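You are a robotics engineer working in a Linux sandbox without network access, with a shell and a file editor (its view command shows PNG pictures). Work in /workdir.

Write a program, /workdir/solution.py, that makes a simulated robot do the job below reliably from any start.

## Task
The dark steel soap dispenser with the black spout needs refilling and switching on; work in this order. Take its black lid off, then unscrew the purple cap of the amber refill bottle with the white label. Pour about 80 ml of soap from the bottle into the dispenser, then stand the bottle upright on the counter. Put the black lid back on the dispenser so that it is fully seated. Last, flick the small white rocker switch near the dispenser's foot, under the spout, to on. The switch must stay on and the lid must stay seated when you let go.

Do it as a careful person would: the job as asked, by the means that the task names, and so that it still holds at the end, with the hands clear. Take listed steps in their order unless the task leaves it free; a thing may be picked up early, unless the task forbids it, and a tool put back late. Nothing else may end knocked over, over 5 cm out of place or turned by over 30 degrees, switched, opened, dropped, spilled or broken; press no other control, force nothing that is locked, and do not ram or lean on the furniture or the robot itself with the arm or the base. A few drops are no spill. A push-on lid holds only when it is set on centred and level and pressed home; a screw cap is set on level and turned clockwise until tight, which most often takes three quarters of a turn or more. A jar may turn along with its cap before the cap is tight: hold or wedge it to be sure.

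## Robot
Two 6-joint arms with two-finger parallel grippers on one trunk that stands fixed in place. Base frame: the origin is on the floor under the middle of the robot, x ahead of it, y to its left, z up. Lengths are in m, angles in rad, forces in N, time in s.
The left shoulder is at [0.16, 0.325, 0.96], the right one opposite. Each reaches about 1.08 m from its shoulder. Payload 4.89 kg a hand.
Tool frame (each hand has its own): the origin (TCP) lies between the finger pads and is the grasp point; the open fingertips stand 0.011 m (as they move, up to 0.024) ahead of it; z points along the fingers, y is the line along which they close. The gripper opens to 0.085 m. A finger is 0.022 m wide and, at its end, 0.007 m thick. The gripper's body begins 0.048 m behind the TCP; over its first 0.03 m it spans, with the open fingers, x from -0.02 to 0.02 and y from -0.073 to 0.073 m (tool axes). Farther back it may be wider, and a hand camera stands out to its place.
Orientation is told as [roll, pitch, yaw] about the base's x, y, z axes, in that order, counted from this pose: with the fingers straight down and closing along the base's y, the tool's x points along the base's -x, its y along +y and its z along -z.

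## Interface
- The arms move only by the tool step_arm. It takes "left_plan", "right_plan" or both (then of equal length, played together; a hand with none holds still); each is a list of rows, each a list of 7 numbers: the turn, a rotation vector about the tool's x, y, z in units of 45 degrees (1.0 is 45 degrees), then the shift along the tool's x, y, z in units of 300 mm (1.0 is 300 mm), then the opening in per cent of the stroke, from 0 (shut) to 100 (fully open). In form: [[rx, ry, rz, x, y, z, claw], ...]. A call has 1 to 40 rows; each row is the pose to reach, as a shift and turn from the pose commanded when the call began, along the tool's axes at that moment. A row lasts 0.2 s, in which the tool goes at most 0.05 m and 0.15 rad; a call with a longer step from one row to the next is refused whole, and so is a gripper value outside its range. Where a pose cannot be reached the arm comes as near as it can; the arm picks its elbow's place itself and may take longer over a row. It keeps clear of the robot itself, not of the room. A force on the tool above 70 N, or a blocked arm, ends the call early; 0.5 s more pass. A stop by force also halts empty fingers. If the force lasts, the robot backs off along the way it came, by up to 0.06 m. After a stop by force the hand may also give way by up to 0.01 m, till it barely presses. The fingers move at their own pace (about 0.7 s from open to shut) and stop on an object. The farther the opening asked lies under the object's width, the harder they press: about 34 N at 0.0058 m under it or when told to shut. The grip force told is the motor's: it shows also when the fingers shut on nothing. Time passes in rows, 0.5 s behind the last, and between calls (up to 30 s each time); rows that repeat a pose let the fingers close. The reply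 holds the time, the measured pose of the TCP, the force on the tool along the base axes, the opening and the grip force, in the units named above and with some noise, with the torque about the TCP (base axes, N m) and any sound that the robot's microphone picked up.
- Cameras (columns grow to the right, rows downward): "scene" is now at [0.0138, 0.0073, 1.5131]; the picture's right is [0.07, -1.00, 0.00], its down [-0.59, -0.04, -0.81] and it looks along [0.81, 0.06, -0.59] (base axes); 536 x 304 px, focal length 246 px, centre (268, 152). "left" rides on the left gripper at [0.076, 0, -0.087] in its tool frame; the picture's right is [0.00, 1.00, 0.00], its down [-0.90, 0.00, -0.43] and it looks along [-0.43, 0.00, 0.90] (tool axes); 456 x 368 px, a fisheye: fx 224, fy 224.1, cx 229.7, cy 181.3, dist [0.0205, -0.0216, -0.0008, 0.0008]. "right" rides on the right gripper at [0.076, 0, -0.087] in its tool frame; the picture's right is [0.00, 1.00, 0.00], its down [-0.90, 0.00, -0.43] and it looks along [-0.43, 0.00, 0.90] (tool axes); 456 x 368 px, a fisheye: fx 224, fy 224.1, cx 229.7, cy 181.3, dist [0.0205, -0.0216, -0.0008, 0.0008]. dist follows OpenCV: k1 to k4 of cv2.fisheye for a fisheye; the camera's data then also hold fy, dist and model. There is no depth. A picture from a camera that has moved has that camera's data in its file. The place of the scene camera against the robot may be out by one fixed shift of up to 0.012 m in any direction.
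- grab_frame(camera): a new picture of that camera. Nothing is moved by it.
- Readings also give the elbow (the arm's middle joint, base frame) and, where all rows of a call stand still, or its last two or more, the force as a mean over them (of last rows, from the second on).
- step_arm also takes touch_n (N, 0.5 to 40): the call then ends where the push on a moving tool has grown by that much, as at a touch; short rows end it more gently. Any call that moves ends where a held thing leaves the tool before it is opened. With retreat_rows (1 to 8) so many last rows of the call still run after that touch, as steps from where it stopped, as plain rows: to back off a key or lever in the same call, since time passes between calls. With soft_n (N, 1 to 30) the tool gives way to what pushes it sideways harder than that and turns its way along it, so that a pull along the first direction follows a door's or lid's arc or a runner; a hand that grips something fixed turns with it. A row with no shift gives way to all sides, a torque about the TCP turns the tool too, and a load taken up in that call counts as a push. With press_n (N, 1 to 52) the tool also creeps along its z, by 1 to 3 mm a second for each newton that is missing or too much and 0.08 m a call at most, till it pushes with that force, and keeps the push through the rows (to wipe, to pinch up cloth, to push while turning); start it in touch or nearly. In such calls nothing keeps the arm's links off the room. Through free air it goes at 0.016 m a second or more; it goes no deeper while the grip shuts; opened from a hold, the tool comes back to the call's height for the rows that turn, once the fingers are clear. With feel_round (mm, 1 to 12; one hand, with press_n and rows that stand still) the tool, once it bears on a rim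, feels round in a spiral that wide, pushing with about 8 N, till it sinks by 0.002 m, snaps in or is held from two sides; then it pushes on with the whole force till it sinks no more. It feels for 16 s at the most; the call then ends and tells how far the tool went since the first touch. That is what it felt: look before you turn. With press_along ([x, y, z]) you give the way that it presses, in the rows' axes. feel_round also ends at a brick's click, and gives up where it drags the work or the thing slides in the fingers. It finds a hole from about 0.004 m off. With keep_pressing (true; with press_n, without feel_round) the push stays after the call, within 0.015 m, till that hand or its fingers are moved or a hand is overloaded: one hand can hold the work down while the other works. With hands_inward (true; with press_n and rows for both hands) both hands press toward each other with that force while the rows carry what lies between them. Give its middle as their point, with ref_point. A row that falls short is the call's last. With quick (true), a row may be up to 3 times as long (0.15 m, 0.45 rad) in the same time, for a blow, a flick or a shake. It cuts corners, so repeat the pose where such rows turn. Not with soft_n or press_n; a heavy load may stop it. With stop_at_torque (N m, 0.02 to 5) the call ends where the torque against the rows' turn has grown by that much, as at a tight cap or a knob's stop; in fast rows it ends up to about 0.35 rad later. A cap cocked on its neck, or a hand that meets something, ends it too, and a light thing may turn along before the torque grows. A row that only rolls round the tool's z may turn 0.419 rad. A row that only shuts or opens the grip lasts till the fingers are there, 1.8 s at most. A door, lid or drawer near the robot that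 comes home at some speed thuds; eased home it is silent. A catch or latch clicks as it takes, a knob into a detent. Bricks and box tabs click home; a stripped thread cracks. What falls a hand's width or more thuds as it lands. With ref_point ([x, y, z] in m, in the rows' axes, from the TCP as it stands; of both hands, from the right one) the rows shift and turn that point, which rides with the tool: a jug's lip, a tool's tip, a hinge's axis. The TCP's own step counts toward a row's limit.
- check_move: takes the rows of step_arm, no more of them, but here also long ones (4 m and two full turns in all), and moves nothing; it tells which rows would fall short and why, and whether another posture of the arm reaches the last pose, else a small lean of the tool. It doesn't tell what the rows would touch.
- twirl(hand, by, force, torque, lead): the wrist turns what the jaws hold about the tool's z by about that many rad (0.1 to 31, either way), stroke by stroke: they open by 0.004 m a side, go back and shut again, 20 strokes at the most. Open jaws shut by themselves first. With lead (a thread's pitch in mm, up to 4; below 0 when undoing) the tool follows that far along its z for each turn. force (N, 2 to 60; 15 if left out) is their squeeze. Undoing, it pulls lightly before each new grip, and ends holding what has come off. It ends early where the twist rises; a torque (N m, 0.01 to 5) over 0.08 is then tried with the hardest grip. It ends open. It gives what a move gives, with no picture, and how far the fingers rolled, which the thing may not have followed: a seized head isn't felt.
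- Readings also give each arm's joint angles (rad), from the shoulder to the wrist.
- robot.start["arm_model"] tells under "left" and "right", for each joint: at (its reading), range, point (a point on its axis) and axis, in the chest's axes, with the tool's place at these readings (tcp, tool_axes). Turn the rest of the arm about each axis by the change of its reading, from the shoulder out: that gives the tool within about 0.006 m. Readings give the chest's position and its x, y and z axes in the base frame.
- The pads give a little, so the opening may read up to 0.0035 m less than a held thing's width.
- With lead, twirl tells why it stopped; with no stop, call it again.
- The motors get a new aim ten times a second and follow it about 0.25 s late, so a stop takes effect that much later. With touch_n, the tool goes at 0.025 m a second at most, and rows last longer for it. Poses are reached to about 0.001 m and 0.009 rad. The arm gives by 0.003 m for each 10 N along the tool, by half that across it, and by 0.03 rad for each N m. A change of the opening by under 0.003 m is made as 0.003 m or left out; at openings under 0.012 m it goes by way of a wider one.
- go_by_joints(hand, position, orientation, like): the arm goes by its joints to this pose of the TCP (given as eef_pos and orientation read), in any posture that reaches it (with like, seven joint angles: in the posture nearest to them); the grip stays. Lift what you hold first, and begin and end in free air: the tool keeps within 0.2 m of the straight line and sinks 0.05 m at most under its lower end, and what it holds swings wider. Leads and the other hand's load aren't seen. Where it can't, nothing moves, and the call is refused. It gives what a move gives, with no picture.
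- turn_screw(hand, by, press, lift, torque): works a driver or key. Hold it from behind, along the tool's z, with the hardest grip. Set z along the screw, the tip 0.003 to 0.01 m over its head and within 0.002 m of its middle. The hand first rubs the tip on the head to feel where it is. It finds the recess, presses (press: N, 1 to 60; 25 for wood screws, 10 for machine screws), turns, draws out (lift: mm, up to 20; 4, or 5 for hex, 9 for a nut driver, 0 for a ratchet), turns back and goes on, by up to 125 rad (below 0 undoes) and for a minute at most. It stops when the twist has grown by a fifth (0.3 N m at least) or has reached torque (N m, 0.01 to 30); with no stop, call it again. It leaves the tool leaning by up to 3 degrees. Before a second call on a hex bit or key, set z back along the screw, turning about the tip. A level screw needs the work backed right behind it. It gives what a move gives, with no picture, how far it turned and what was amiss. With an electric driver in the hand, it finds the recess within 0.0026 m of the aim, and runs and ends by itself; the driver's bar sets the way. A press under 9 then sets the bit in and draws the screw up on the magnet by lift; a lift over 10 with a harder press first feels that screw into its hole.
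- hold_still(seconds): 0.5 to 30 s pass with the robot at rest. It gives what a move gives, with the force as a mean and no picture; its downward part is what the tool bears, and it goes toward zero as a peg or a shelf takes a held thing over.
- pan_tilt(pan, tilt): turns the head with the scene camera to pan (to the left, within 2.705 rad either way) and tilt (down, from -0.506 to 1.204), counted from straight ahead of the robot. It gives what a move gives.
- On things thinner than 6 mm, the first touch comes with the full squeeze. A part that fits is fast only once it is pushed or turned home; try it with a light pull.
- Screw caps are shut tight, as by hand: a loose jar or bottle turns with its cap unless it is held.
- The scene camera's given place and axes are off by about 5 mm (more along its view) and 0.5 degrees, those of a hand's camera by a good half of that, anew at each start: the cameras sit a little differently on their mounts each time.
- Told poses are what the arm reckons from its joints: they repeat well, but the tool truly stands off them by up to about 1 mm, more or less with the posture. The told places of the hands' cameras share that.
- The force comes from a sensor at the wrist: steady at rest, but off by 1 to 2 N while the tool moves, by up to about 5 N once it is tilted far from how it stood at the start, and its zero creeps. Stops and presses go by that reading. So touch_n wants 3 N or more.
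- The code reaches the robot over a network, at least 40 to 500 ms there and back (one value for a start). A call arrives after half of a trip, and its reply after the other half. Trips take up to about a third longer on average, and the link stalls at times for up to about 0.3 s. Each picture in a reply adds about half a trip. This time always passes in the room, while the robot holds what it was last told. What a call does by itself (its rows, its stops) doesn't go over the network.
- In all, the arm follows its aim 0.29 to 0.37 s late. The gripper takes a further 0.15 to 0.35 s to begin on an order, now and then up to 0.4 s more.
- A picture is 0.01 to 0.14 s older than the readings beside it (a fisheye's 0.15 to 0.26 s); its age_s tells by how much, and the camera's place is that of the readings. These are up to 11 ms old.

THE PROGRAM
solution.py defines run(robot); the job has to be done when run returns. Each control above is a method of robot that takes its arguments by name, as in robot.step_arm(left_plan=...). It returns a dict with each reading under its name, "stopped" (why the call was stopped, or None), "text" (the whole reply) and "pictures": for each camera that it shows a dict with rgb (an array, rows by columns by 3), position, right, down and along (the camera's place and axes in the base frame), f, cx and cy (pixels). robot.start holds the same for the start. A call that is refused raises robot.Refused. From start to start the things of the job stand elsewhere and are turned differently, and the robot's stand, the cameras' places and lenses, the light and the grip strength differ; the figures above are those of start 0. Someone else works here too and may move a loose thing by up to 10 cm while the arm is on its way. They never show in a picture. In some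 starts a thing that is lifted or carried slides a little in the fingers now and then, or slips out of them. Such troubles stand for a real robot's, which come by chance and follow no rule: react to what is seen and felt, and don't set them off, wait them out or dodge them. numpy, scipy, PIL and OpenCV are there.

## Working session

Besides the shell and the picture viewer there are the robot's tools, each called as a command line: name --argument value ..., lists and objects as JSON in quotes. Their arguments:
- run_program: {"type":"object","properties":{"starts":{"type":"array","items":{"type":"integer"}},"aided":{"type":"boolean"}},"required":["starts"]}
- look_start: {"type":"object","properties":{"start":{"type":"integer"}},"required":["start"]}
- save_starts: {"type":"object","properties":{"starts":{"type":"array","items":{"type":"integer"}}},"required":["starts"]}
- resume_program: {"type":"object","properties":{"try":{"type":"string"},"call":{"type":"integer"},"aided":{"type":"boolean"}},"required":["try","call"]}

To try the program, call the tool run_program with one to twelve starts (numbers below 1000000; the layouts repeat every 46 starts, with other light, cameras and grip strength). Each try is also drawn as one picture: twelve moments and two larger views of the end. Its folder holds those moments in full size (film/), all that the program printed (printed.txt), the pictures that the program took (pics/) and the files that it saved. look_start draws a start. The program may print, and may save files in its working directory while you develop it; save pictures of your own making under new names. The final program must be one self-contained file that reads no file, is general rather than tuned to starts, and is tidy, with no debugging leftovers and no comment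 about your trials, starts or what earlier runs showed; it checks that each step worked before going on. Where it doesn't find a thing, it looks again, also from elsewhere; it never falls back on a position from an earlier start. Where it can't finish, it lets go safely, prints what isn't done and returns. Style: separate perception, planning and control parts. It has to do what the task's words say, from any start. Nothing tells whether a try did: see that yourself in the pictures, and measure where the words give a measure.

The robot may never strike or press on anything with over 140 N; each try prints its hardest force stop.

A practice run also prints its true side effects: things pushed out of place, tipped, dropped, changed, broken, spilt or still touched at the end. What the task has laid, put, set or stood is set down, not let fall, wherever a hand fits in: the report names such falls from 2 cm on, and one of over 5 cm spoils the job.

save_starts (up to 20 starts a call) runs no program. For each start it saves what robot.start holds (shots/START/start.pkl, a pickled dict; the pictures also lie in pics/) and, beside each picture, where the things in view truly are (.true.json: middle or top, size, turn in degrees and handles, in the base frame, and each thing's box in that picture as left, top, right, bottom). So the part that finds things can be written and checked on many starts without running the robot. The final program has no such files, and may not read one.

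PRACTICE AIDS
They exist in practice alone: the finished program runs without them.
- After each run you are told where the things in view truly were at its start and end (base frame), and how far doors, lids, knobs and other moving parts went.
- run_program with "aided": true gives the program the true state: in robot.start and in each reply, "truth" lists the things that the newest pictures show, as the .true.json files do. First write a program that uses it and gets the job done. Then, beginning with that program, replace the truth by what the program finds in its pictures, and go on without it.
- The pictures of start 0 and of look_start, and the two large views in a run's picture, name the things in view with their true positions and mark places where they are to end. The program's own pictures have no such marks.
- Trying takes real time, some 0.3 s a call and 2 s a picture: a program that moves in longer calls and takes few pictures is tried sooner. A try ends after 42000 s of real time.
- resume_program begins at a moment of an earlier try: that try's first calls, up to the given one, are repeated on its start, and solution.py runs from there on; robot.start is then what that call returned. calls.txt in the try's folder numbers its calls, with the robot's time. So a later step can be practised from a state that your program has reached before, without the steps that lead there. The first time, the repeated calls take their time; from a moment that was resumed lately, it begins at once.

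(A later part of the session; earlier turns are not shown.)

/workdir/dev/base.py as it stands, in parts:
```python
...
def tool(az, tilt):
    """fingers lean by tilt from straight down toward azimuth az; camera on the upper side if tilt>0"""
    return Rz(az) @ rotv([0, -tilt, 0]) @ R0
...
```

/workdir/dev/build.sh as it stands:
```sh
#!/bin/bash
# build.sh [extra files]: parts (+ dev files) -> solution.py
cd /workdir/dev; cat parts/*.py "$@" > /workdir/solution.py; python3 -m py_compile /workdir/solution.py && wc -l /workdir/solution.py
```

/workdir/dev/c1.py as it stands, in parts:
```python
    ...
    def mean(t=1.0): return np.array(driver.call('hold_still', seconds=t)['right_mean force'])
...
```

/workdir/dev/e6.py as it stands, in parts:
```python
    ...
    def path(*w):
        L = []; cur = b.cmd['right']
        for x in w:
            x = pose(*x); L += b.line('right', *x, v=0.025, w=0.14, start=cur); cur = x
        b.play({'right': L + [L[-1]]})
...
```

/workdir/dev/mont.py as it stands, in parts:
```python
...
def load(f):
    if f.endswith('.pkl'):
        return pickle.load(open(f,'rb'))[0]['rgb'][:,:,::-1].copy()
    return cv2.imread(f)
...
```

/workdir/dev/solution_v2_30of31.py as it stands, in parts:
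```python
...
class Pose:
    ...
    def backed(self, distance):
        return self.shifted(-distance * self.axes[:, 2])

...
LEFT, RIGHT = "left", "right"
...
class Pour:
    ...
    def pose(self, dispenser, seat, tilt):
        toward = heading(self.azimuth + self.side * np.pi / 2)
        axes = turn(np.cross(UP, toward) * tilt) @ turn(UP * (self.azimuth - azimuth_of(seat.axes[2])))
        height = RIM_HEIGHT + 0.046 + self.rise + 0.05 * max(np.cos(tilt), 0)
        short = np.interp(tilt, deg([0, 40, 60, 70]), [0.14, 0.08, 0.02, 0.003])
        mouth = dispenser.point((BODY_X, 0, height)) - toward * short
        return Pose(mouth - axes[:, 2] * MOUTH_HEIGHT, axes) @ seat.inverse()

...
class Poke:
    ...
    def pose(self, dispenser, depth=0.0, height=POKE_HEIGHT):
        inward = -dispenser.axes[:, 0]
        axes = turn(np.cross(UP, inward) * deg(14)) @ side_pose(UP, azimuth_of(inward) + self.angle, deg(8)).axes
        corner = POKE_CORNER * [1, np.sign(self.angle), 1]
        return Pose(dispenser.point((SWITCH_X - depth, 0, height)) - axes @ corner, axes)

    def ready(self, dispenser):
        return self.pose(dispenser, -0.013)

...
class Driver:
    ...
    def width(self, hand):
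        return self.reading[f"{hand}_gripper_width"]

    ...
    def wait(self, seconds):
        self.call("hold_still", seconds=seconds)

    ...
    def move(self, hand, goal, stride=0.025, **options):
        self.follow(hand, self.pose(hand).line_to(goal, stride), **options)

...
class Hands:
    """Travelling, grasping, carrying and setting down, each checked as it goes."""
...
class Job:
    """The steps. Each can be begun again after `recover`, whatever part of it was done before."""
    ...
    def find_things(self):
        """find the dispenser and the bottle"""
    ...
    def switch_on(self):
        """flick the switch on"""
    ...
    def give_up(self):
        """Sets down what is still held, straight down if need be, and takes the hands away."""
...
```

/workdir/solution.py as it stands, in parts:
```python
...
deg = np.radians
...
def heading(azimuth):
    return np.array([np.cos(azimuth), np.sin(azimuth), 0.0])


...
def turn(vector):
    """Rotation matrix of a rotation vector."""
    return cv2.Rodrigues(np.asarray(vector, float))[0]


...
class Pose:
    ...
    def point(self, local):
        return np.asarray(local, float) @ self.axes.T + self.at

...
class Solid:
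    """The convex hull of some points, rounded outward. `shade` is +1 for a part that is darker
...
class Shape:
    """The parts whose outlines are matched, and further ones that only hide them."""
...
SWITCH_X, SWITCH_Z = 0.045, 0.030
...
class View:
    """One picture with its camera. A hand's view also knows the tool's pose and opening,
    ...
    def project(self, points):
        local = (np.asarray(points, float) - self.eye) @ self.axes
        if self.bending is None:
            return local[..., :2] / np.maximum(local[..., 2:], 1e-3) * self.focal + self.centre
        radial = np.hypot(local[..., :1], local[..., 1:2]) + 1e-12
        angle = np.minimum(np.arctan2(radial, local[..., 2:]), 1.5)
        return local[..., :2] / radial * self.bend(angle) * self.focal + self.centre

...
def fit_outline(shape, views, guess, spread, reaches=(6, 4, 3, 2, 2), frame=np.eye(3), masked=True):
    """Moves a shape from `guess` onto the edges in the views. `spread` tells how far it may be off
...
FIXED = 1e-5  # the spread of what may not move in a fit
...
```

run_program --starts '[92000,87,134,147,158,414017]' --aided true

```text
start 92000: the program ran to its end; ended at 89 s after 53 calls; force stops 0; side effects: something was spilt; picture: runs/051_start92000/film.png
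truly, at the start (base frame, m): sensor soap dispenser middle [0.819, 0.034, 0.961], turned 40.0 degrees; soap refill bottle middle [0.745, -0.325, 0.974], turned 112.0 degrees; counter top [1.03, -0.33, 0.875], turned -180.0 degrees; bottle cap middle [0.745, -0.325, 1.068], turned 112.0 degrees
truly, at the end (base frame, m): sensor soap dispenser middle [0.802, 0.027, 0.961], turned 11.0 degrees; soap refill bottle middle [0.745, -0.325, 0.974], turned 112.0 degrees; counter top [1.03, -0.33, 0.875], turned -180.0 degrees; bottle cap middle [0.745, -0.325, 1.068], turned 112.0 degrees; dispenser lid middle [0.795, 0.064, 1.032], turned 11.0 degrees; water jug middle [0.832, 0.478, 0.945], turned 20.0 degrees
truly, parts that move: care chest top drawer slides from 0 (shut) to 360 (open) mm: 0 at the start, 0 to 0 on the way, 0 at the end; roller switch turns from -9 (shut) to 9 (open) degrees: -9 at the start, -9 to -9 on the way, -9 at the end; hair dryer switch slides from 0 (shut) to 22 (open) mm: 0 at the start, 0 to 0 on the way, 0 at the end; roller set lid turns from 0 (shut) to 100 (open) degrees: -0 at the start, -0 to -0 on the way, -0 at the end; care chest middle drawer slides from 0 (shut) to 360 (open) mm: 0 at the start, 0 to 0 on the way, 0 at the end; makeup chest top drawer slides from 0 (shut) to 360 (open) mm: 0 at the start, 0 to 0 on the way, 0 at the end; dispenser switch turns from -9 (shut) to 9 (open) degrees: -9 at the start, -9 to 9 on the way, 9 at the end
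10 True;

start 87: the program ran to its end; ended at 110 s after 53 calls; force stops 0; side effects: something was spilt; picture: runs/051_start87/film.png
truly, at the start (base frame, m): sensor soap dispenser middle [0.906, 0.187, 0.961], turned 151.0 degrees; soap refill bottle middle [0.931, -0.155, 0.974], turned -160.0 degrees; counter top [1.08, -0.38, 0.875], turned -180.0 degrees
truly, at the end (base frame, m): sensor soap dispenser middle [0.905, 0.122, 0.961], turned 31.0 degrees; soap refill bottle middle [0.931, -0.155, 0.974], turned -160.0 degrees; counter top [1.08, -0.38, 0.875], turned -180.0 degrees; dispenser lid middle [0.886, 0.155, 1.032], turned 31.0 degrees; water jug middle [0.882, 0.428, 0.945], turned 20.0 degrees
truly, parts that move: care chest top drawer slides from 0 (shut) to 360 (open) mm: 0 at the start, 0 to 0 on the way, 0 at the end; flosser dial turns from 0 (shut) to 160 (open) degrees: 0 at the start, 0 to 0 on the way, 0 at the end; care chest middle drawer slides from 0 (shut) to 360 (open) mm: 0 at the start, 0 to 0 on the way, 0 at the end; hair dryer switch slides from 0 (shut) to 22 (open) mm: 0 at the start, 0 to 0 on the way, 0 at the end; dispenser switch turns from -9 (shut) to 9 (open) degrees: -9 at the start, -9 to 9 on the way, 9 at the end
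10 True;

start 134: the program ran to its end; ended at 106 s after 49 calls; force stops 0; side effects: something was spilt; picture: runs/051_start134/film.png
truly, at the start (base frame, m): sensor soap dispenser middle [0.685, 0.123, 0.961], turned -139.0 degrees; soap refill bottle middle [0.718, -0.166, 0.974], turned 108.0 degrees; counter top [0.98, -0.38, 0.875], turned -180.0 degrees; dispenser lid middle [0.71, 0.095, 1.032], turned -139.0 degrees; bottle cap middle [0.718, -0.166, 1.068], turned 108.0 degrees
truly, at the end (base frame, m): sensor soap dispenser middle [0.686, 0.123, 0.961], turned -139.0 degrees; soap refill bottle middle [0.718, -0.166, 0.974], turned 108.0 degrees; counter top [0.98, -0.38, 0.875], turned -180.0 degrees; bottle cap middle [0.718, -0.166, 1.068], turned 108.0 degrees; dispenser lid middle [0.71, 0.094, 1.032], turned -139.0 degrees; water jug middle [0.782, 0.428, 0.945], turned 20.0 degrees
truly, parts that move: dispenser switch turns from -9 (shut) to 9 (open) degrees: -9 at the start, -9 to 9 on the way, 9 at the end; care chest top drawer slides from 0 (shut) to 360 (open) mm: 0 at the start, 0 to 0 on the way, 0 at the end; care chest middle drawer slides from 0 (shut) to 360 (open) mm: 0 at the start, 0 to 0 on the way, 0 at the end
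10 True;

start 147: the program ran to its end; ended at 106 s after 59 calls; force stops 0; side effects: something was spilt; picture: runs/051_start147/film.png
truly, at the start (base frame, m): sensor soap dispenser middle [0.814, 0.197, 0.961], turned -179.0 degrees; soap refill bottle middle [0.722, -0.293, 0.974], turned -33.0 degrees; counter top [1.03, -0.33, 0.875], turned -180.0 degrees; bottle cap middle [0.722, -0.293, 1.068], turned -33.0 degrees
truly, at the end (base frame, m): sensor soap dispenser middle [0.796, 0.19, 0.961], turned -149.0 degrees; soap refill bottle middle [0.722, -0.293, 0.974], turned -33.0 degrees; counter top [1.03, -0.33, 0.875], turned -180.0 degrees; bottle cap middle [0.722, -0.293, 1.068], turned -33.0 degrees; dispenser lid middle [0.816, 0.158, 1.032], turned -149.0 degrees; water jug middle [0.832, 0.478, 0.945], turned 20.0 degrees
truly, parts that move: care chest top drawer slides from 0 (shut) to 360 (open) mm: 0 at the start, 0 to 0 on the way, 0 at the end; hair dryer switch slides from 0 (shut) to 22 (open) mm: 0 at the start, 0 to 0 on the way, 0 at the end; flosser dial turns from 0 (shut) to 160 (open) degrees: 0 at the start, 0 to 0 on the way, 0 at the end; care chest middle drawer slides from 0 (shut) to 360 (open) mm: 0 at the start, 0 to 0 on the way, 0 at the end; dispenser switch turns from -9 (shut) to 9 (open) degrees: -9 at the start, -9 to 9 on the way, 9 at the end; jet button slides from 0 (shut) to 3 (open) mm: -0 at the start, -0 to -0 on the way, -0 at the end
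10 True;

start 158: the program ran to its end; ended at 101 s after 55 calls; force stops 0; side effects: something was spilt; picture: runs/051_start158/film.png
truly, at the start (base frame, m): sensor soap dispenser middle [0.76, 0.101, 0.961], turned 49.0 degrees; soap refill bottle middle [0.736, -0.174, 0.974], turned -108.0 degrees; counter top [0.98, -0.33, 0.875], turned 180.0 degrees; dispenser lid middle [0.732, 0.126, 1.032], turned 49.0 degrees
truly, at the end (base frame, m): sensor soap dispenser middle [0.752, 0.096, 0.961], turned 34.0 degrees; soap refill bottle middle [0.736, -0.174, 0.974], turned -108.0 degrees; counter top [0.98, -0.33, 0.875], turned 180.0 degrees; dispenser lid middle [0.731, 0.127, 1.032], turned 34.0 degrees; bottle cap middle [0.736, -0.174, 1.068], turned -108.0 degrees; water jug middle [0.782, 0.478, 0.945], turned 20.0 degrees
truly, parts that move: care chest top drawer slides from 0 (shut) to 360 (open) mm: 0 at the start, 0 to 0 on the way, 0 at the end; care chest middle drawer slides from 0 (shut) to 360 (open) mm: 0 at the start, 0 to 0 on the way, 0 at the end; hair dryer switch slides from 0 (shut) to 22 (open) mm: 0 at the start, 0 to 0 on the way, 0 at the end; makeup chest top drawer slides from 0 (shut) to 360 (open) mm: 0 at the start, 0 to 0 on the way, 0 at the end; dispenser switch turns from -9 (shut) to 9 (open) degrees: -9 at the start, -9 to 9 on the way, 9 at the end; roller switch turns from -9 (shut) to 9 (open) degrees: -9 at the start, -9 to -9 on the way, -9 at the end
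10 True;

start 414017: the program ran to its end; ended at 102 s after 58 calls; force stops 0; side effects: something was spilt; picture: runs/051_start414017/film.png
truly, at the start (base frame, m): sensor soap dispenser middle [0.75, 0.16, 0.961], turned -80.0 degrees; soap refill bottle middle [0.793, -0.378, 0.974], turned 159.0 degrees; counter top [1.03, -0.38, 0.875], turned 180.0 degrees
truly, at the end (base frame, m): sensor soap dispenser middle [0.756, 0.161, 0.961], turned -80.0 degrees; soap refill bottle middle [0.793, -0.378, 0.974], turned 159.0 degrees; counter top [1.03, -0.38, 0.875], turned 180.0 degrees; bottle cap middle [0.793, -0.378, 1.068], turned 159.0 degrees; dispenser lid middle [0.793, 0.168, 1.032], turned -80.0 degrees; water jug middle [0.832, 0.428, 0.945], turned 20.0 degrees
truly, parts that move: care chest top drawer slides from 0 (shut) to 360 (open) mm: 0 at the start, 0 to 0 on the way, 0 at the end; care chest middle drawer slides from 0 (shut) to 360 (open) mm: 0 at the start, 0 to 0 on the way, 0 at the end; dispenser switch turns from -9 (shut) to 9 (open) degrees: -9 at the start, -9 to 9 on the way, 9 at the end; jet button slides from 0 (shut) to 3 (open) mm: -0 at the start, -0 to -0 on the way, -0 at the end; flosser dial turns from 0 (shut) to 160 (open) degrees: 0 at the start, 0 to 0 on the way, 0 at the end; hair dryer switch slides from 0 (shut) to 22 (open) mm: 0 at the start, 0 to 0 on the way, 0 at the end
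10 False; 20 True;
```

```bash
cd /workdir/dev; ./build.sh; head ../runs/051_*/printed.txt
```

```text
2254 /workdir/solution.py
==> ../runs/051_start134/printed.txt <==
10 True; 
==> ../runs/051_start147/printed.txt <==
10 True; 
==> ../runs/051_start158/printed.txt <==
10 True; 
==> ../runs/051_start414017/printed.txt <==
10 False; 20 True; 
==> ../runs/051_start87/printed.txt <==
10 True; 
==> ../runs/051_start92000/printed.txt <==
10 True; 
```

View /workdir/runs/051_start134/film.png

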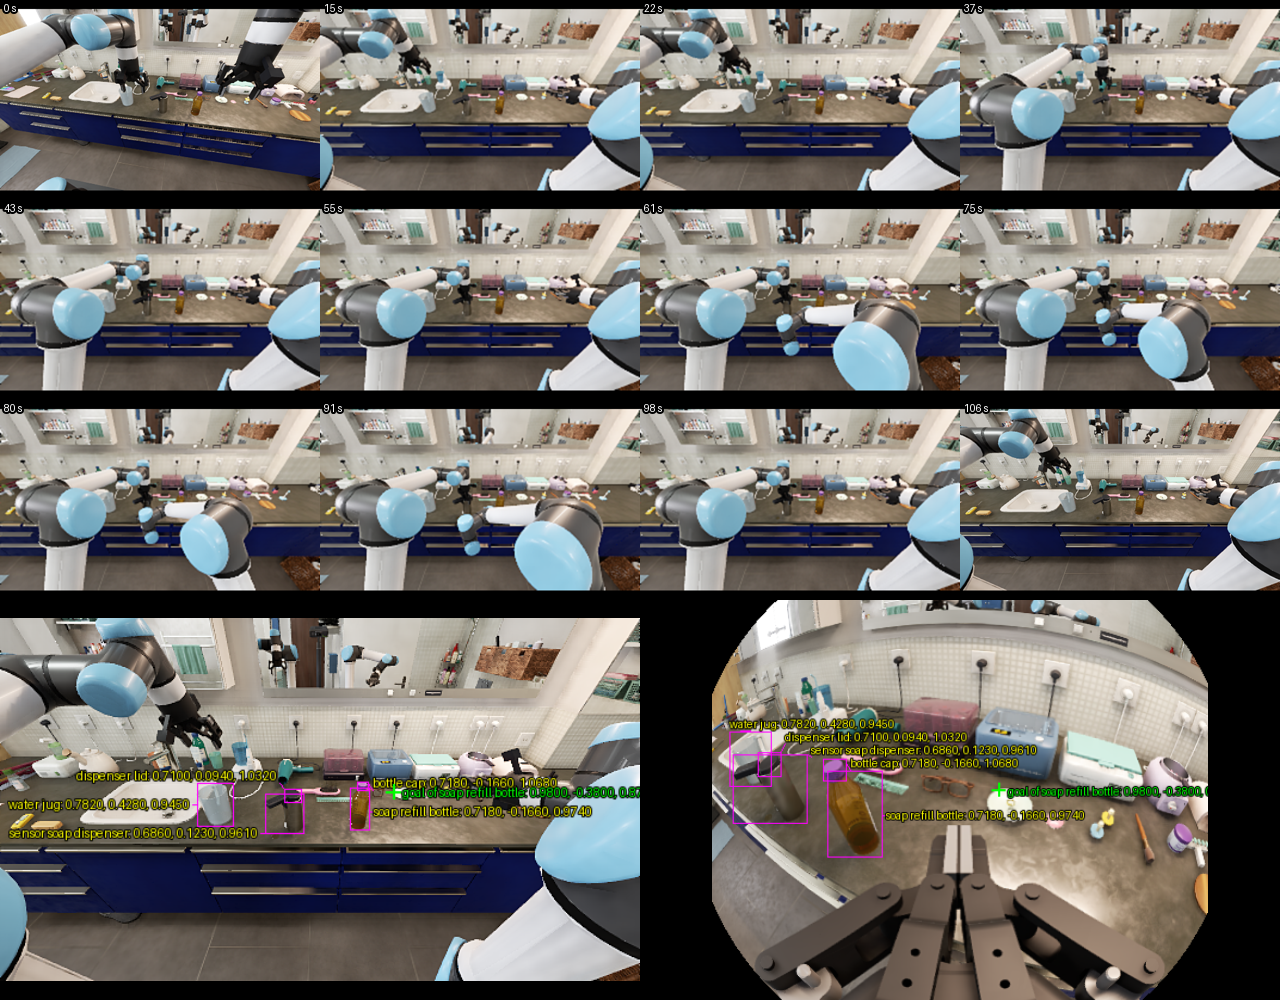

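```bash
cd /workdir/dev; python - <<'EOF'
import pickle,glob,numpy as np,cv2
from PIL import Image
rows=[]
for f in sorted(glob.glob('/workdir/runs/051_*/sw.pkl')):
    O=pickle.load(open(f,'rb'))
    t=[cv2.resize(np.asarray(o['pic']['rgb'])[90:290,90:370],(350,250),interpolation=cv2.INTER_CUBIC) for o in (O[0],O[1],O[-2],O[-1])]
    rows.append(np.hstack(t))
Image.fromarray(np.vstack(rows)).save('sw.png')
EOF
cat ../runs/051_start134/calls.txt | tail -n 25 | tr '\n' ';'
```

```text
25 56.5 s step_arm;26 61.4 s step_arm;27 61.8 s grab_frame;28 63.9 s step_arm;29 64.4 s grab_frame;30 66.2 s step_arm;31 67.6 s step_arm;32 68.1 s grab_frame;33 69.8 s step_arm;34 70.3 s grab_frame;35 72.0 s step_arm;36 74.6 s step_arm;37 80.2 s step_arm;38 82.1 s step_arm;39 83.7 s step_arm;40 84.2 s grab_frame;41 85.9 s step_arm;42 86.4 s grab_frame;43 88.2 s step_arm;44 90.0 s step_arm;45 91.4 s step_arm;46 96.3 s step_arm;47 98.4 s step_arm;48 100.7 s step_arm;49 106.0 s step_arm;
```

View /workdir/dev/sw.png

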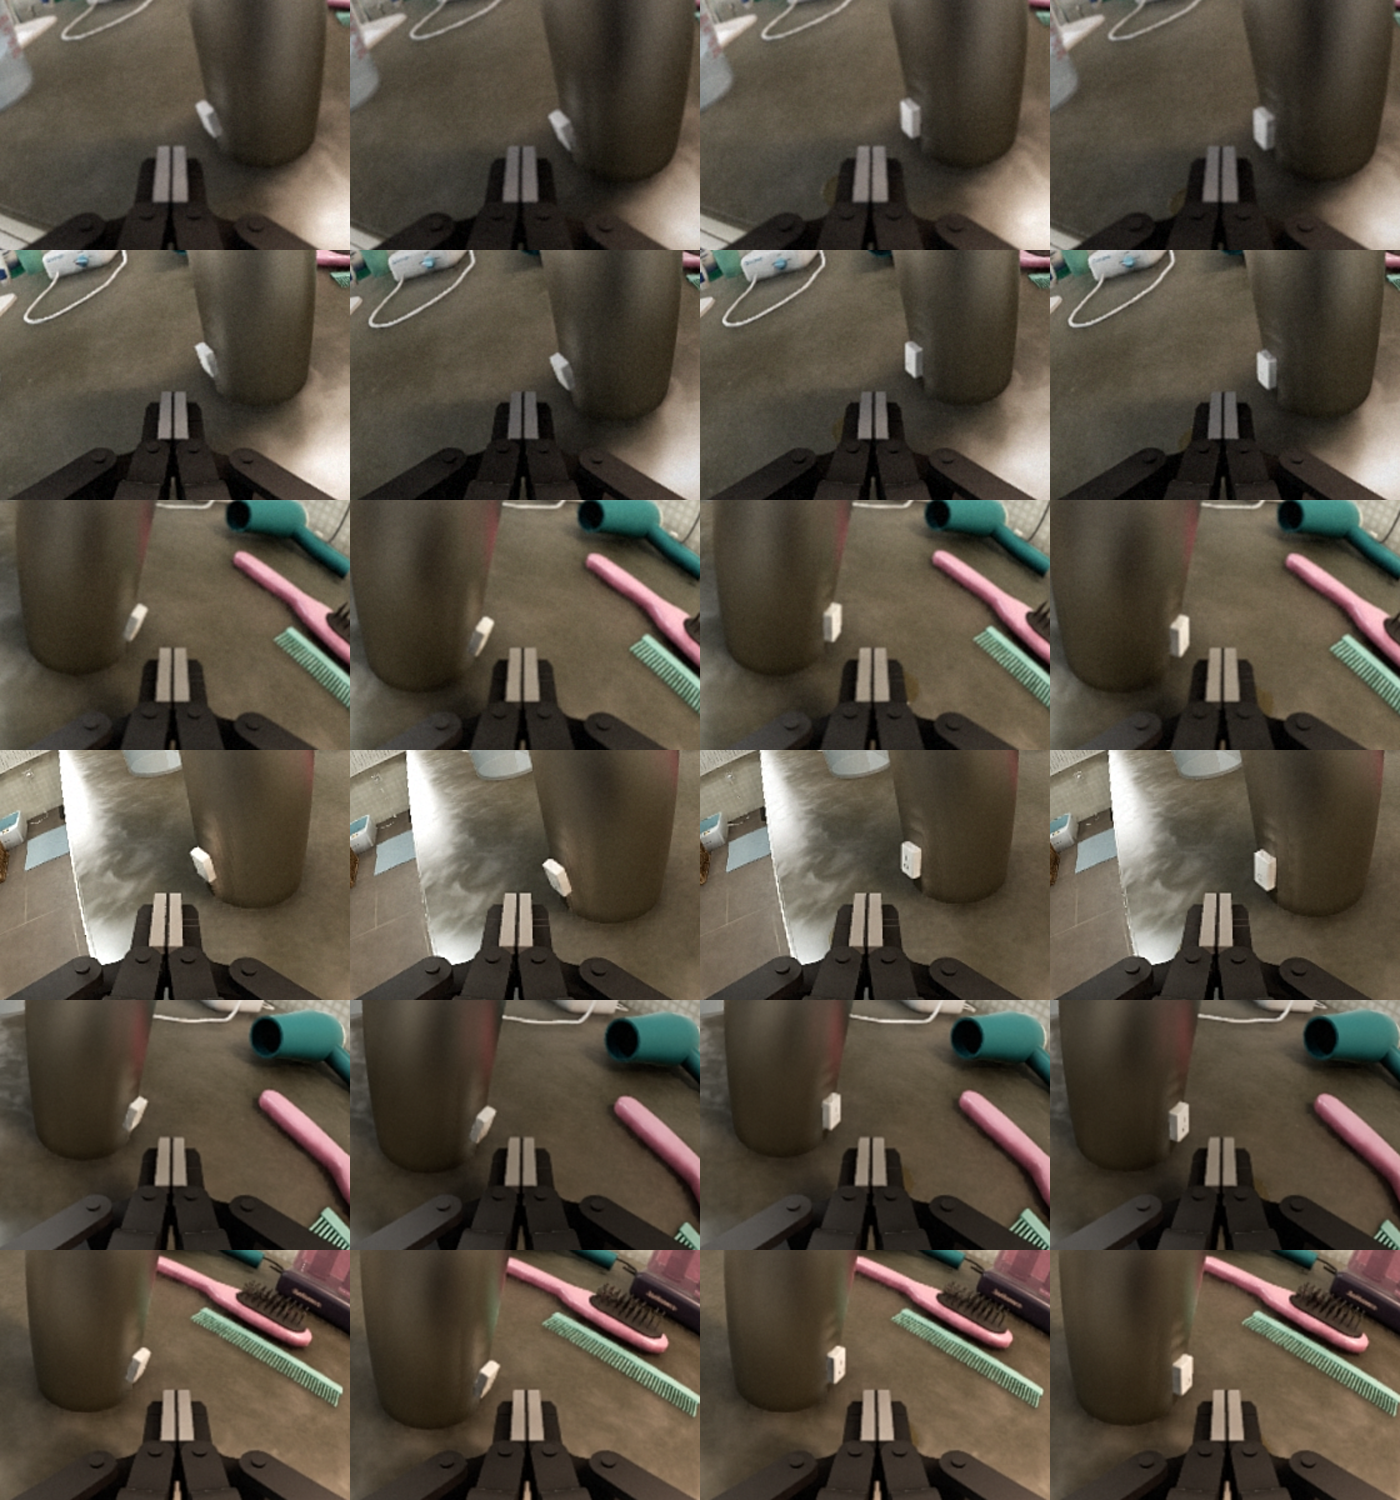

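```bash
cd /workdir/dev; python - <<'EOF'
import sys,glob,json,os,numpy as np,cv2
sys.path.insert(0,'/workdir')
import solution as S
from PIL import Image
# final true dispenser (middle, yaw)
T={'044_start100':(.723,.098,-61),'045_start134':(.687,.122,-140),'047_start414017':(.752,.16,-81),'048_start598011':(.797,.131,-84),'046_start920053':(.673,.188,-110),'048_start460004':(.822,.077,-115),'048_start184002':(.713,.144,-74),'051_start134':(.686,.123,-139)}
rows=[]
for run,(x,y,yaw) in T.items():
    h=S.heading(np.radians(yaw-90)); o=np.array([x,y,.875])-0.0375*h
    fs=sorted(glob.glob(f'/workdir/runs/{run}/pics/*_left.json'))
    f=fs[-1]; p=json.load(open(f)); p['rgb']=np.array(Image.open(f[:-4]+'png').convert('RGB')); v=S.View(p)
    c=v.project(o+0.09*h); im=p['rgb'].copy(); cv2.circle(im,tuple(int(k) for k in c),22,(255,0,0),1)
    cv2.putText(im,run,(2,14),0,0.5,(255,255,0),1); rows.append(im)
Image.fromarray(np.vstack([np.hstack(rows[:4]),np.hstack(rows[4:])])).save('sw.png')
EOF
ls ../runs/051_start134/film ../runs/045_start134/film; grep -l -i "spilt" ../runs/*/printed.txt 2>/dev/null | head
```

```text
../runs/045_start134/film:
00_0s.png
01_22s.png
02_50s.png
03_70s.png
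04_94s.png
05_113s.png
06_143s.png
07_190s.png
08_238s.png
09_284s.png
10_349s.png
11_404s.png

../runs/051_start134/film:
00_0s.png
01_15s.png
02_22s.png
03_37s.png
04_43s.png
05_55s.png
06_61s.png
07_75s.png
08_80s.png
09_91s.png
10_98s.png
11_106s.png
```

View /workdir/dev/sw.png

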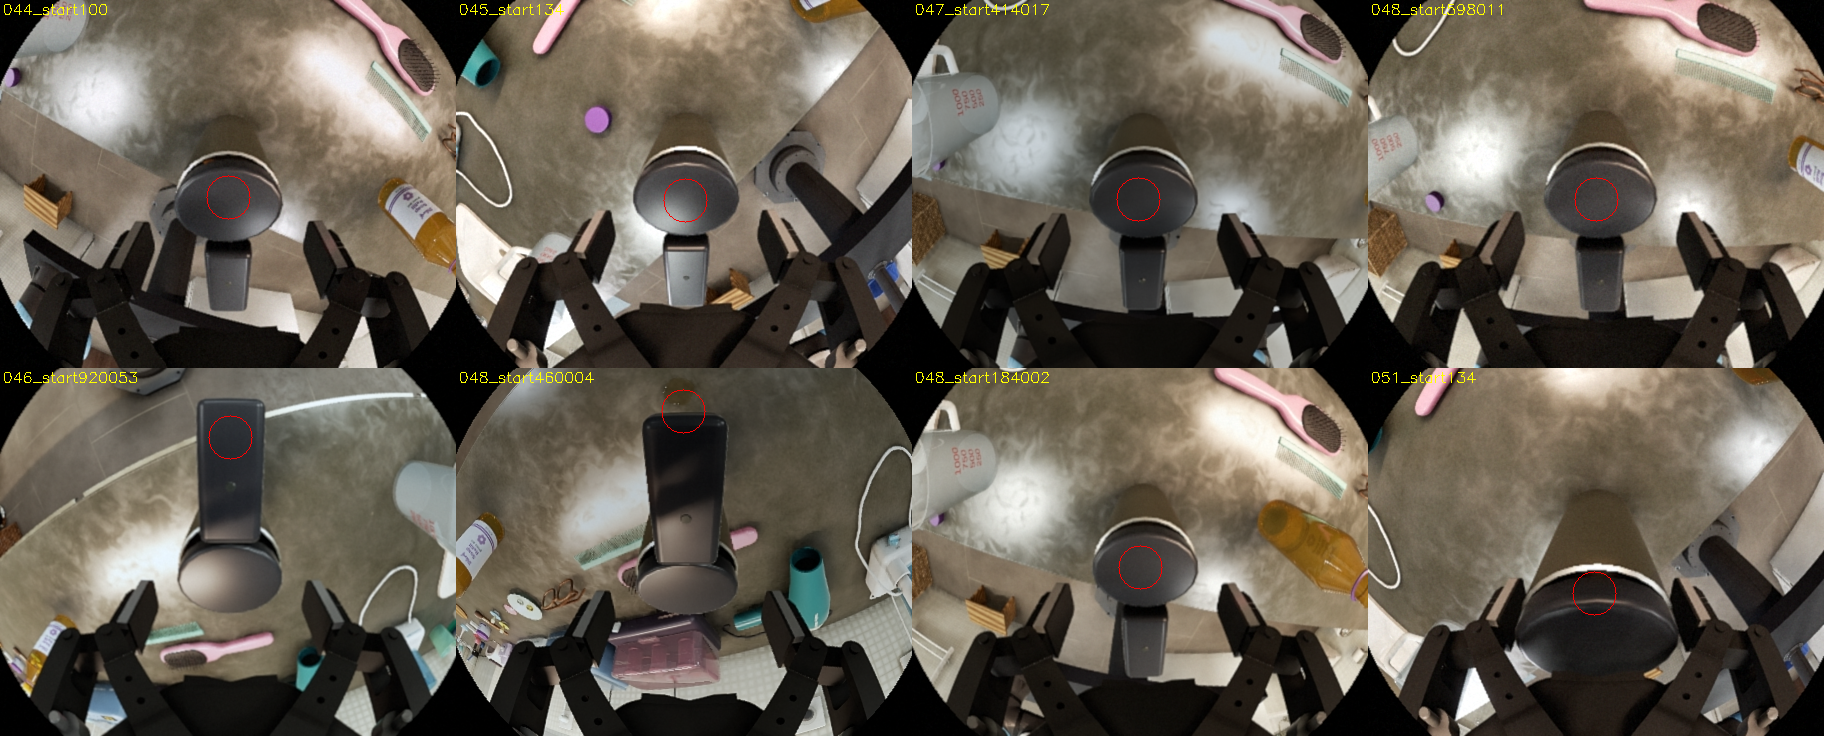

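```bash
cd /workdir/dev; cat > probe3.py <<'EOF'

import pickle as _pk
_OUT = []
def _snap(job, robot, tag):
    d = job.driver; r = robot.grab_frame(camera=RIGHT); tool = d.pose(RIGHT); P = job.scene.places["dispenser"]
    _OUT.append(dict(tag=tag, pic=dict(r["pictures"][RIGHT]), tool=(tool.at, tool.axes), width=d.width(RIGHT), time=d.reading['time'],
                     mount=np.median(d.mounts[RIGHT], axis=0), place=(P.at, P.axes), truth=r.get("truth")))
def run(robot):
    job = Job(robot); job.find_things()
    park0 = Hands.park
    def park(self, hand):
        if hand == RIGHT and job.switched and not _OUT:
            d = job.driver; _snap(job, robot, 'out')
            d.move(RIGHT, d.pose(RIGHT).backed(0.06)); _snap(job, robot, 'far')
        park0(self, hand)
    Hands.park = park
    job.switch_on()
    _pk.dump(_OUT, open('sw.pkl', 'wb'))
    job.give_up()
EOF
./build.sh probe3.py
```

```text
2273 /workdir/solution.py
```

run_program --starts '[134,158,460004]' --aided true

```text
start 134: the program ran to its end; ended at 99 s after 43 calls; force stops 0; side effects: something was spilt; picture: runs/052_start134/film.png
truly, at the start (base frame, m): sensor soap dispenser middle [0.685, 0.123, 0.961], turned -139.0 degrees; soap refill bottle middle [0.718, -0.166, 0.974], turned 108.0 degrees; counter top [0.98, -0.38, 0.875], turned -180.0 degrees; dispenser lid middle [0.71, 0.095, 1.032], turned -139.0 degrees; bottle cap middle [0.718, -0.166, 1.068], turned 108.0 degrees
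truly, at the end (base frame, m): sensor soap dispenser middle [0.687, 0.122, 0.961], turned -139.0 degrees; soap refill bottle middle [0.718, -0.166, 0.974], turned 108.0 degrees; counter top [0.98, -0.38, 0.875], turned -180.0 degrees; bottle cap middle [0.718, -0.166, 1.068], turned 108.0 degrees; dispenser lid middle [0.711, 0.093, 1.032], turned -139.0 degrees; water jug middle [0.782, 0.428, 0.945], turned 20.0 degrees
truly, parts that move: dispenser switch turns from -9 (shut) to 9 (open) degrees: -9 at the start, -9 to 9 on the way, 9 at the end; care chest top drawer slides from 0 (shut) to 360 (open) mm: 0 at the start, 0 to 0 on the way, 0 at the end; care chest middle drawer slides from 0 (shut) to 360 (open) mm: 0 at the start, 0 to 0 on the way, 0 at the end

start 158: the program ran to its end; ended at 92 s after 47 calls; force stops 0; side effects: something was spilt; picture: runs/052_start158/film.png
truly, at the start (base frame, m): sensor soap dispenser middle [0.76, 0.101, 0.961], turned 49.0 degrees; soap refill bottle middle [0.736, -0.174, 0.974], turned -108.0 degrees; counter top [0.98, -0.33, 0.875], turned 180.0 degrees; dispenser lid middle [0.732, 0.126, 1.032], turned 49.0 degrees
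truly, at the end (base frame, m): sensor soap dispenser middle [0.752, 0.096, 0.961], turned 34.0 degrees; soap refill bottle middle [0.736, -0.174, 0.974], turned -108.0 degrees; counter top [0.98, -0.33, 0.875], turned 180.0 degrees; dispenser lid middle [0.73, 0.127, 1.032], turned 34.0 degrees; bottle cap middle [0.736, -0.174, 1.068], turned -108.0 degrees; water jug middle [0.782, 0.478, 0.945], turned 20.0 degrees
truly, parts that move: care chest top drawer slides from 0 (shut) to 360 (open) mm: 0 at the start, 0 to 0 on the way, 0 at the end; care chest middle drawer slides from 0 (shut) to 360 (open) mm: 0 at the start, 0 to 0 on the way, 0 at the end; hair dryer switch slides from 0 (shut) to 22 (open) mm: 0 at the start, 0 to 0 on the way, 0 at the end; makeup chest top drawer slides from 0 (shut) to 360 (open) mm: 0 at the start, 0 to 0 on the way, 0 at the end; dispenser switch turns from -9 (shut) to 9 (open) degrees: -9 at the start, -9 to 9 on the way, 9 at the end; roller switch turns from -9 (shut) to 9 (open) degrees: -9 at the start, -9 to -9 on the way, -9 at the end

start 460004: the program ran to its end; ended at 85 s after 44 calls; force stops 0; side effects: something was spilt; picture: runs/052_start460004/film.png
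truly, at the start (base frame, m): sensor soap dispenser middle [0.828, 0.075, 0.961], turned -116.0 degrees; soap refill bottle middle [0.74, -0.281, 0.974], turned 176.0 degrees; counter top [0.98, -0.38, 0.875], turned -180.0 degrees
truly, at the end (base frame, m): sensor soap dispenser middle [0.829, 0.075, 0.961], turned -116.0 degrees; soap refill bottle middle [0.74, -0.281, 0.974], turned 176.0 degrees; counter top [0.98, -0.38, 0.875], turned -180.0 degrees; bottle cap middle [0.74, -0.281, 1.068], turned 176.0 degrees; water jug middle [0.782, 0.428, 0.945], turned 20.0 degrees; dispenser lid middle [0.863, 0.059, 1.032], turned -116.0 degrees; silver ring middle [0.916, -0.428, 0.882], turned 180.0 degrees
truly, parts that move: care chest top drawer slides from 0 (shut) to 360 (open) mm: 0 at the start, 0 to 0 on the way, 0 at the end; roller set lid turns from 0 (shut) to 100 (open) degrees: -0 at the start, -0 to -0 on the way, -0 at the end; jet button slides from 0 (shut) to 3 (open) mm: -0 at the start, -0 to -0 on the way, -0 at the end; roller switch turns from -9 (shut) to 9 (open) degrees: -9 at the start, -9 to -9 on the way, -9 at the end; care chest middle drawer slides from 0 (shut) to 360 (open) mm: 0 at the start, 0 to 0 on the way, 0 at the end; dispenser switch turns from -9 (shut) to 9 (open) degrees: -9 at the start, -9 to 9 on the way, 9 at the end
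```

```bash
cd /workdir/dev; ./build.sh; cat > mont3.py <<'EOF'
import pickle,glob,sys,numpy as np,cv2
sys.path.insert(0,'/workdir')
import solution as S
from PIL import Image
tiles=[]
for f in sorted(glob.glob(f'/workdir/runs/{sys.argv[1]}_*/sw.pkl')):
    for o in pickle.load(open(f,'rb')):
        v=S.View(o['pic']); P=S.Pose(*o['place']); t=P.point((0.08,0,0.0)); c=v.project(t); r=int(224*0.06/np.linalg.norm(t-v.eye))
        im=cv2.resize(cv2.getRectSubPix(np.ascontiguousarray(o['pic']['rgb']),(2*r,2*r),(float(c[0]),float(c[1]))),(240,240),interpolation=cv2.INTER_CUBIC)
        im=(255*(im/255.)**0.7).astype(np.uint8)
        tiles.append(cv2.putText(im,f.split('/')[-2][9:]+' '+str(o['tag']),(2,14),0,0.5,(255,255,0),1))
n=int(sys.argv[2]); tiles+=[tiles[0]*0]*(-len(tiles)%n)
Image.fromarray(np.vstack([np.hstack(tiles[i:i+n]) for i in range(0,len(tiles),n)])).save('/workdir/dev/sw.png')
EOF
python mont3.py 052 6
```

```text
2254 /workdir/solution.py
```

View /workdir/dev/sw.png

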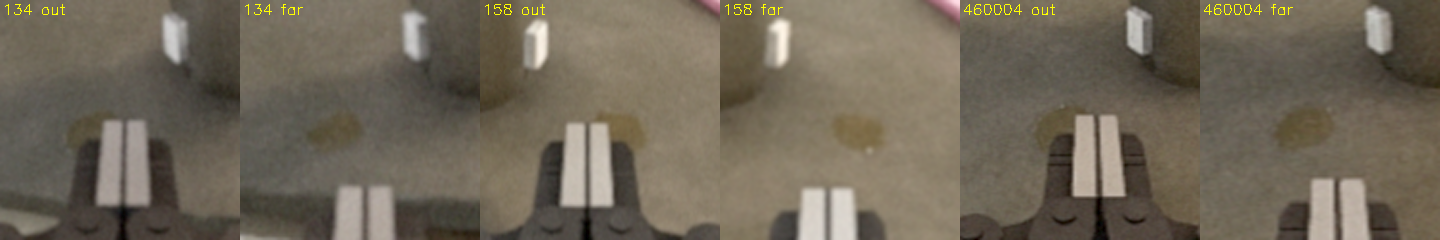

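```bash
cd /workdir/dev; python - <<'EOF'
s=open('probe3.py').read()
head=s[:s.index('def run(robot)')]
open('probehead.py','w').write(head)
open('probe4.py','w').write(head+'''
def run(robot):
    job = Job(robot); job.find_things()
    park0, poke0, P = Hands.park, Job.poke_switch, []
    def poked(self, poke, *a):
        P.append(poke); return poke0(self, poke, *a)
    Job.poke_switch = poked
    def park(self, hand):
        if hand == RIGHT and job.switched and not _OUT:
            d = job.driver; D = job.scene.places["dispenser"]; poke = P[-1]; ready = poke.ready(D); far = ready.backed(0.13)
            print(np.degrees(poke.angle))
            d.move(RIGHT, far); _snap(job, robot, 'first')
            d.wait(5); _snap(job, robot, 'wait')
            near = poke.pose(D, -0.004)
            for tag, pose, dwell in [('b70', ready.backed(.07), 3), ('b50', ready.backed(.05), 3), ('b30', ready.backed(.03), 3), ('b15', ready.backed(.015), 3), ('near', near, 3), ('ready', ready, 3), ('-18', poke.pose(D, -.018), 3), ('-18 long', poke.pose(D, -.018), 10), ('-40', poke.pose(D, -.04), 3)]:
                d.move(RIGHT, pose.backed(0.07)); d.move(RIGHT, pose); d.wait(dwell); d.move(RIGHT, pose.backed(0.07)); d.move(RIGHT, far); _snap(job, robot, tag)
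        park0(self, hand)
    Hands.park = park
    job.switch_on()
    _pk.dump(_OUT, open('sw.pkl', 'wb'))
''')
EOF
./build.sh probe4.py
```

```text
2281 /workdir/solution.py
```

run_program --starts '[158]' --aided true

```text
start 158: the program ran to its end; ended at 194 s after 101 calls; force stops 0; side effects: spilled 7 ml or g; soap dispenser is still touched; something was spilt; picture: runs/053_start158/film.png
truly, at the start (base frame, m): sensor soap dispenser middle [0.76, 0.101, 0.961], turned 49.0 degrees; soap refill bottle middle [0.736, -0.174, 0.974], turned -108.0 degrees; counter top [0.98, -0.33, 0.875], turned 180.0 degrees; dispenser lid middle [0.732, 0.126, 1.032], turned 49.0 degrees
truly, at the end (base frame, m): sensor soap dispenser middle [0.752, 0.096, 0.961], turned 34.0 degrees; soap refill bottle middle [0.736, -0.174, 0.974], turned -108.0 degrees; counter top [0.98, -0.33, 0.875], turned 180.0 degrees; dispenser lid middle [0.731, 0.127, 1.032], turned 34.0 degrees; comb middle [0.893, -0.03, 0.877], turned -90.0 degrees; hairbrush middle [0.956, 0.055, 0.895], turned -90.0 degrees; care chest top drawer middle [0.802, 0.25, 0.77], slid to 0.0 (shut 0.0, open 0.36); bottle cap middle [0.736, -0.174, 1.068], turned -108.0 degrees; water jug middle [0.782, 0.478, 0.945], turned 20.0 degrees; reading glasses middle [0.94, -0.21, 0.896], turned -85.0 degrees; flosser hose middle [1.005, 0.41, 0.895]; hair dryer middle [1.095, 0.173, 0.914], turned -90.0 degrees; care chest middle drawer middle [0.803, 0.25, 0.621], slid to 0.0 (shut 0.0, open 0.36); hair dryer switch middle [1.148, 0.154, 0.921], slid to 0.0 (shut 0.0, open 0.022); heated roller middle [1.135, -0.025, 0.95], turned 180.0 degrees
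truly, parts that move: care chest top drawer slides from 0 (shut) to 360 (open) mm: 0 at the start, 0 to 0 on the way, 0 at the end; care chest middle drawer slides from 0 (shut) to 360 (open) mm: 0 at the start, 0 to 0 on the way, 0 at the end; hair dryer switch slides from 0 (shut) to 22 (open) mm: 0 at the start, 0 to 0 on the way, 0 at the end; makeup chest top drawer slides from 0 (shut) to 360 (open) mm: 0 at the start, 0 to 0 on the way, 0 at the end; dispenser switch turns from -9 (shut) to 9 (open) degrees: -9 at the start, -9 to 9 on the way, 9 at the end; roller switch turns from -9 (shut) to 9 (open) degrees: -9 at the start, -9 to -9 on the way, -9 at the end
-72.0
```

```bash
cd /workdir/dev; ./build.sh; python mont3.py 053 6
```

```text
2254 /workdir/solution.py
```

View /workdir/dev/sw.png

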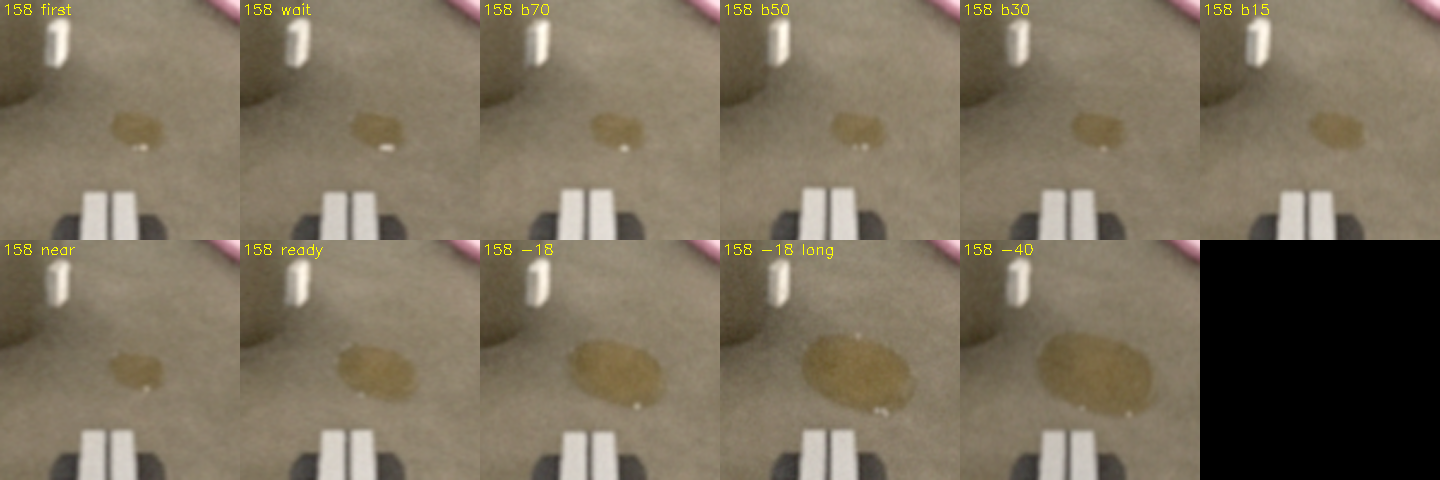

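```bash
cd /workdir/dev; cat > sw2.py <<'EOF'
import sys, glob, pickle, itertools
sys.path.insert(0,'/workdir')
import numpy as np, solution as S
from solution import *
data=[]
for o in pickle.load(open('switchviews.pkl','rb')):
    t=o['tags'][-1]
    if t[0]!='track': continue
    data.append((o['run'],False,View(o['pic'],Pose(*o['tool']),o['width'],o['mount']),Pose(t[2],t[3])))
for f in sorted(glob.glob('/workdir/runs/05*/sw.pkl')):
    for o in pickle.load(open(f,'rb')):
        sw=[t for t in o['truth'] or [] if t['name']=='dispenser switch']
        on=sw[0]['now']>0 if sw else o['tag']!='before'
        data.append((f.split('/')[-2]+' '+str(o['tag']),on,View(o['pic'],Pose(*o['tool']),o['width'],o['mount']),Pose(*o['place'])))
def rocker(tilt,px=0.0405,back=-0.001,front=0.004,w=0.007,h=0.011):
    return Shape([Solid(Pose(np.array([px,0,SWITCH_Z]),turn([0,tilt,0])).point(list(itertools.product((back,front),(-w,w),(-h,h)))),0.0,shade=-1)])
def scores(v,P,**k):
    out=[]
    for tilt in (deg(9),deg(-9)):
        sh=rocker(tilt,**k)
        out.append(fit_outline(sh,[v],P,[0.003,0.003,0.002,FIXED,FIXED,FIXED],(6,4,3,2,1.5)).score)
    return out
if __name__=='__main__':
    print(len(data),sum(d[1] for d in data))
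    sub=data[::3]
    for k in [dict(),dict(h=0.010),dict(h=0.009),dict(h=.010,w=.006),dict(h=.010,w=.008),dict(h=.010,front=.003),dict(h=.010,front=.005),dict(h=.010,back=-.002)]:
        r=np.array([scores(v,P,**k) for _,on,v,P in sub]); on=np.array([d[1] for d in sub]); right=np.where(on,r[:,1],r[:,0]); wrong=np.where(on,r[:,0],r[:,1])
        print(k,'right',right.mean().round(3),right.min().round(2),'margin',(right-wrong).mean().round(3),np.sort(right-wrong)[:3].round(2))
EOF
time python sw2.py
```

```text
167 29
{} right 0.702 0.35 margin 0.367 [0.   0.22 0.23]
{'h': 0.01} right 0.729 0.48 margin 0.367 [0.2  0.23 0.24]
{'h': 0.009} right 0.718 0.47 margin 0.331 [0.14 0.17 0.2 ]
{'h': 0.01, 'w': 0.006} right 0.763 0.44 margin 0.415 [0.05 0.19 0.2 ]
{'h': 0.01, 'w': 0.008} right 0.639 0.3 margin 0.291 [0.02 0.12 0.14]
{'h': 0.01, 'front': 0.003} right 0.633 0.4 margin 0.27 [0.1  0.12 0.13]
{'h': 0.01, 'front': 0.005} right 0.657 0.25 margin 0.312 [-0.15  0.1   0.11]
{'h': 0.01, 'back': -0.002} right 0.664 0.39 margin 0.336 [-0.01  0.09  0.13]
real	0m7.563s
user	0m6.905s
sys	0m0.840s
```

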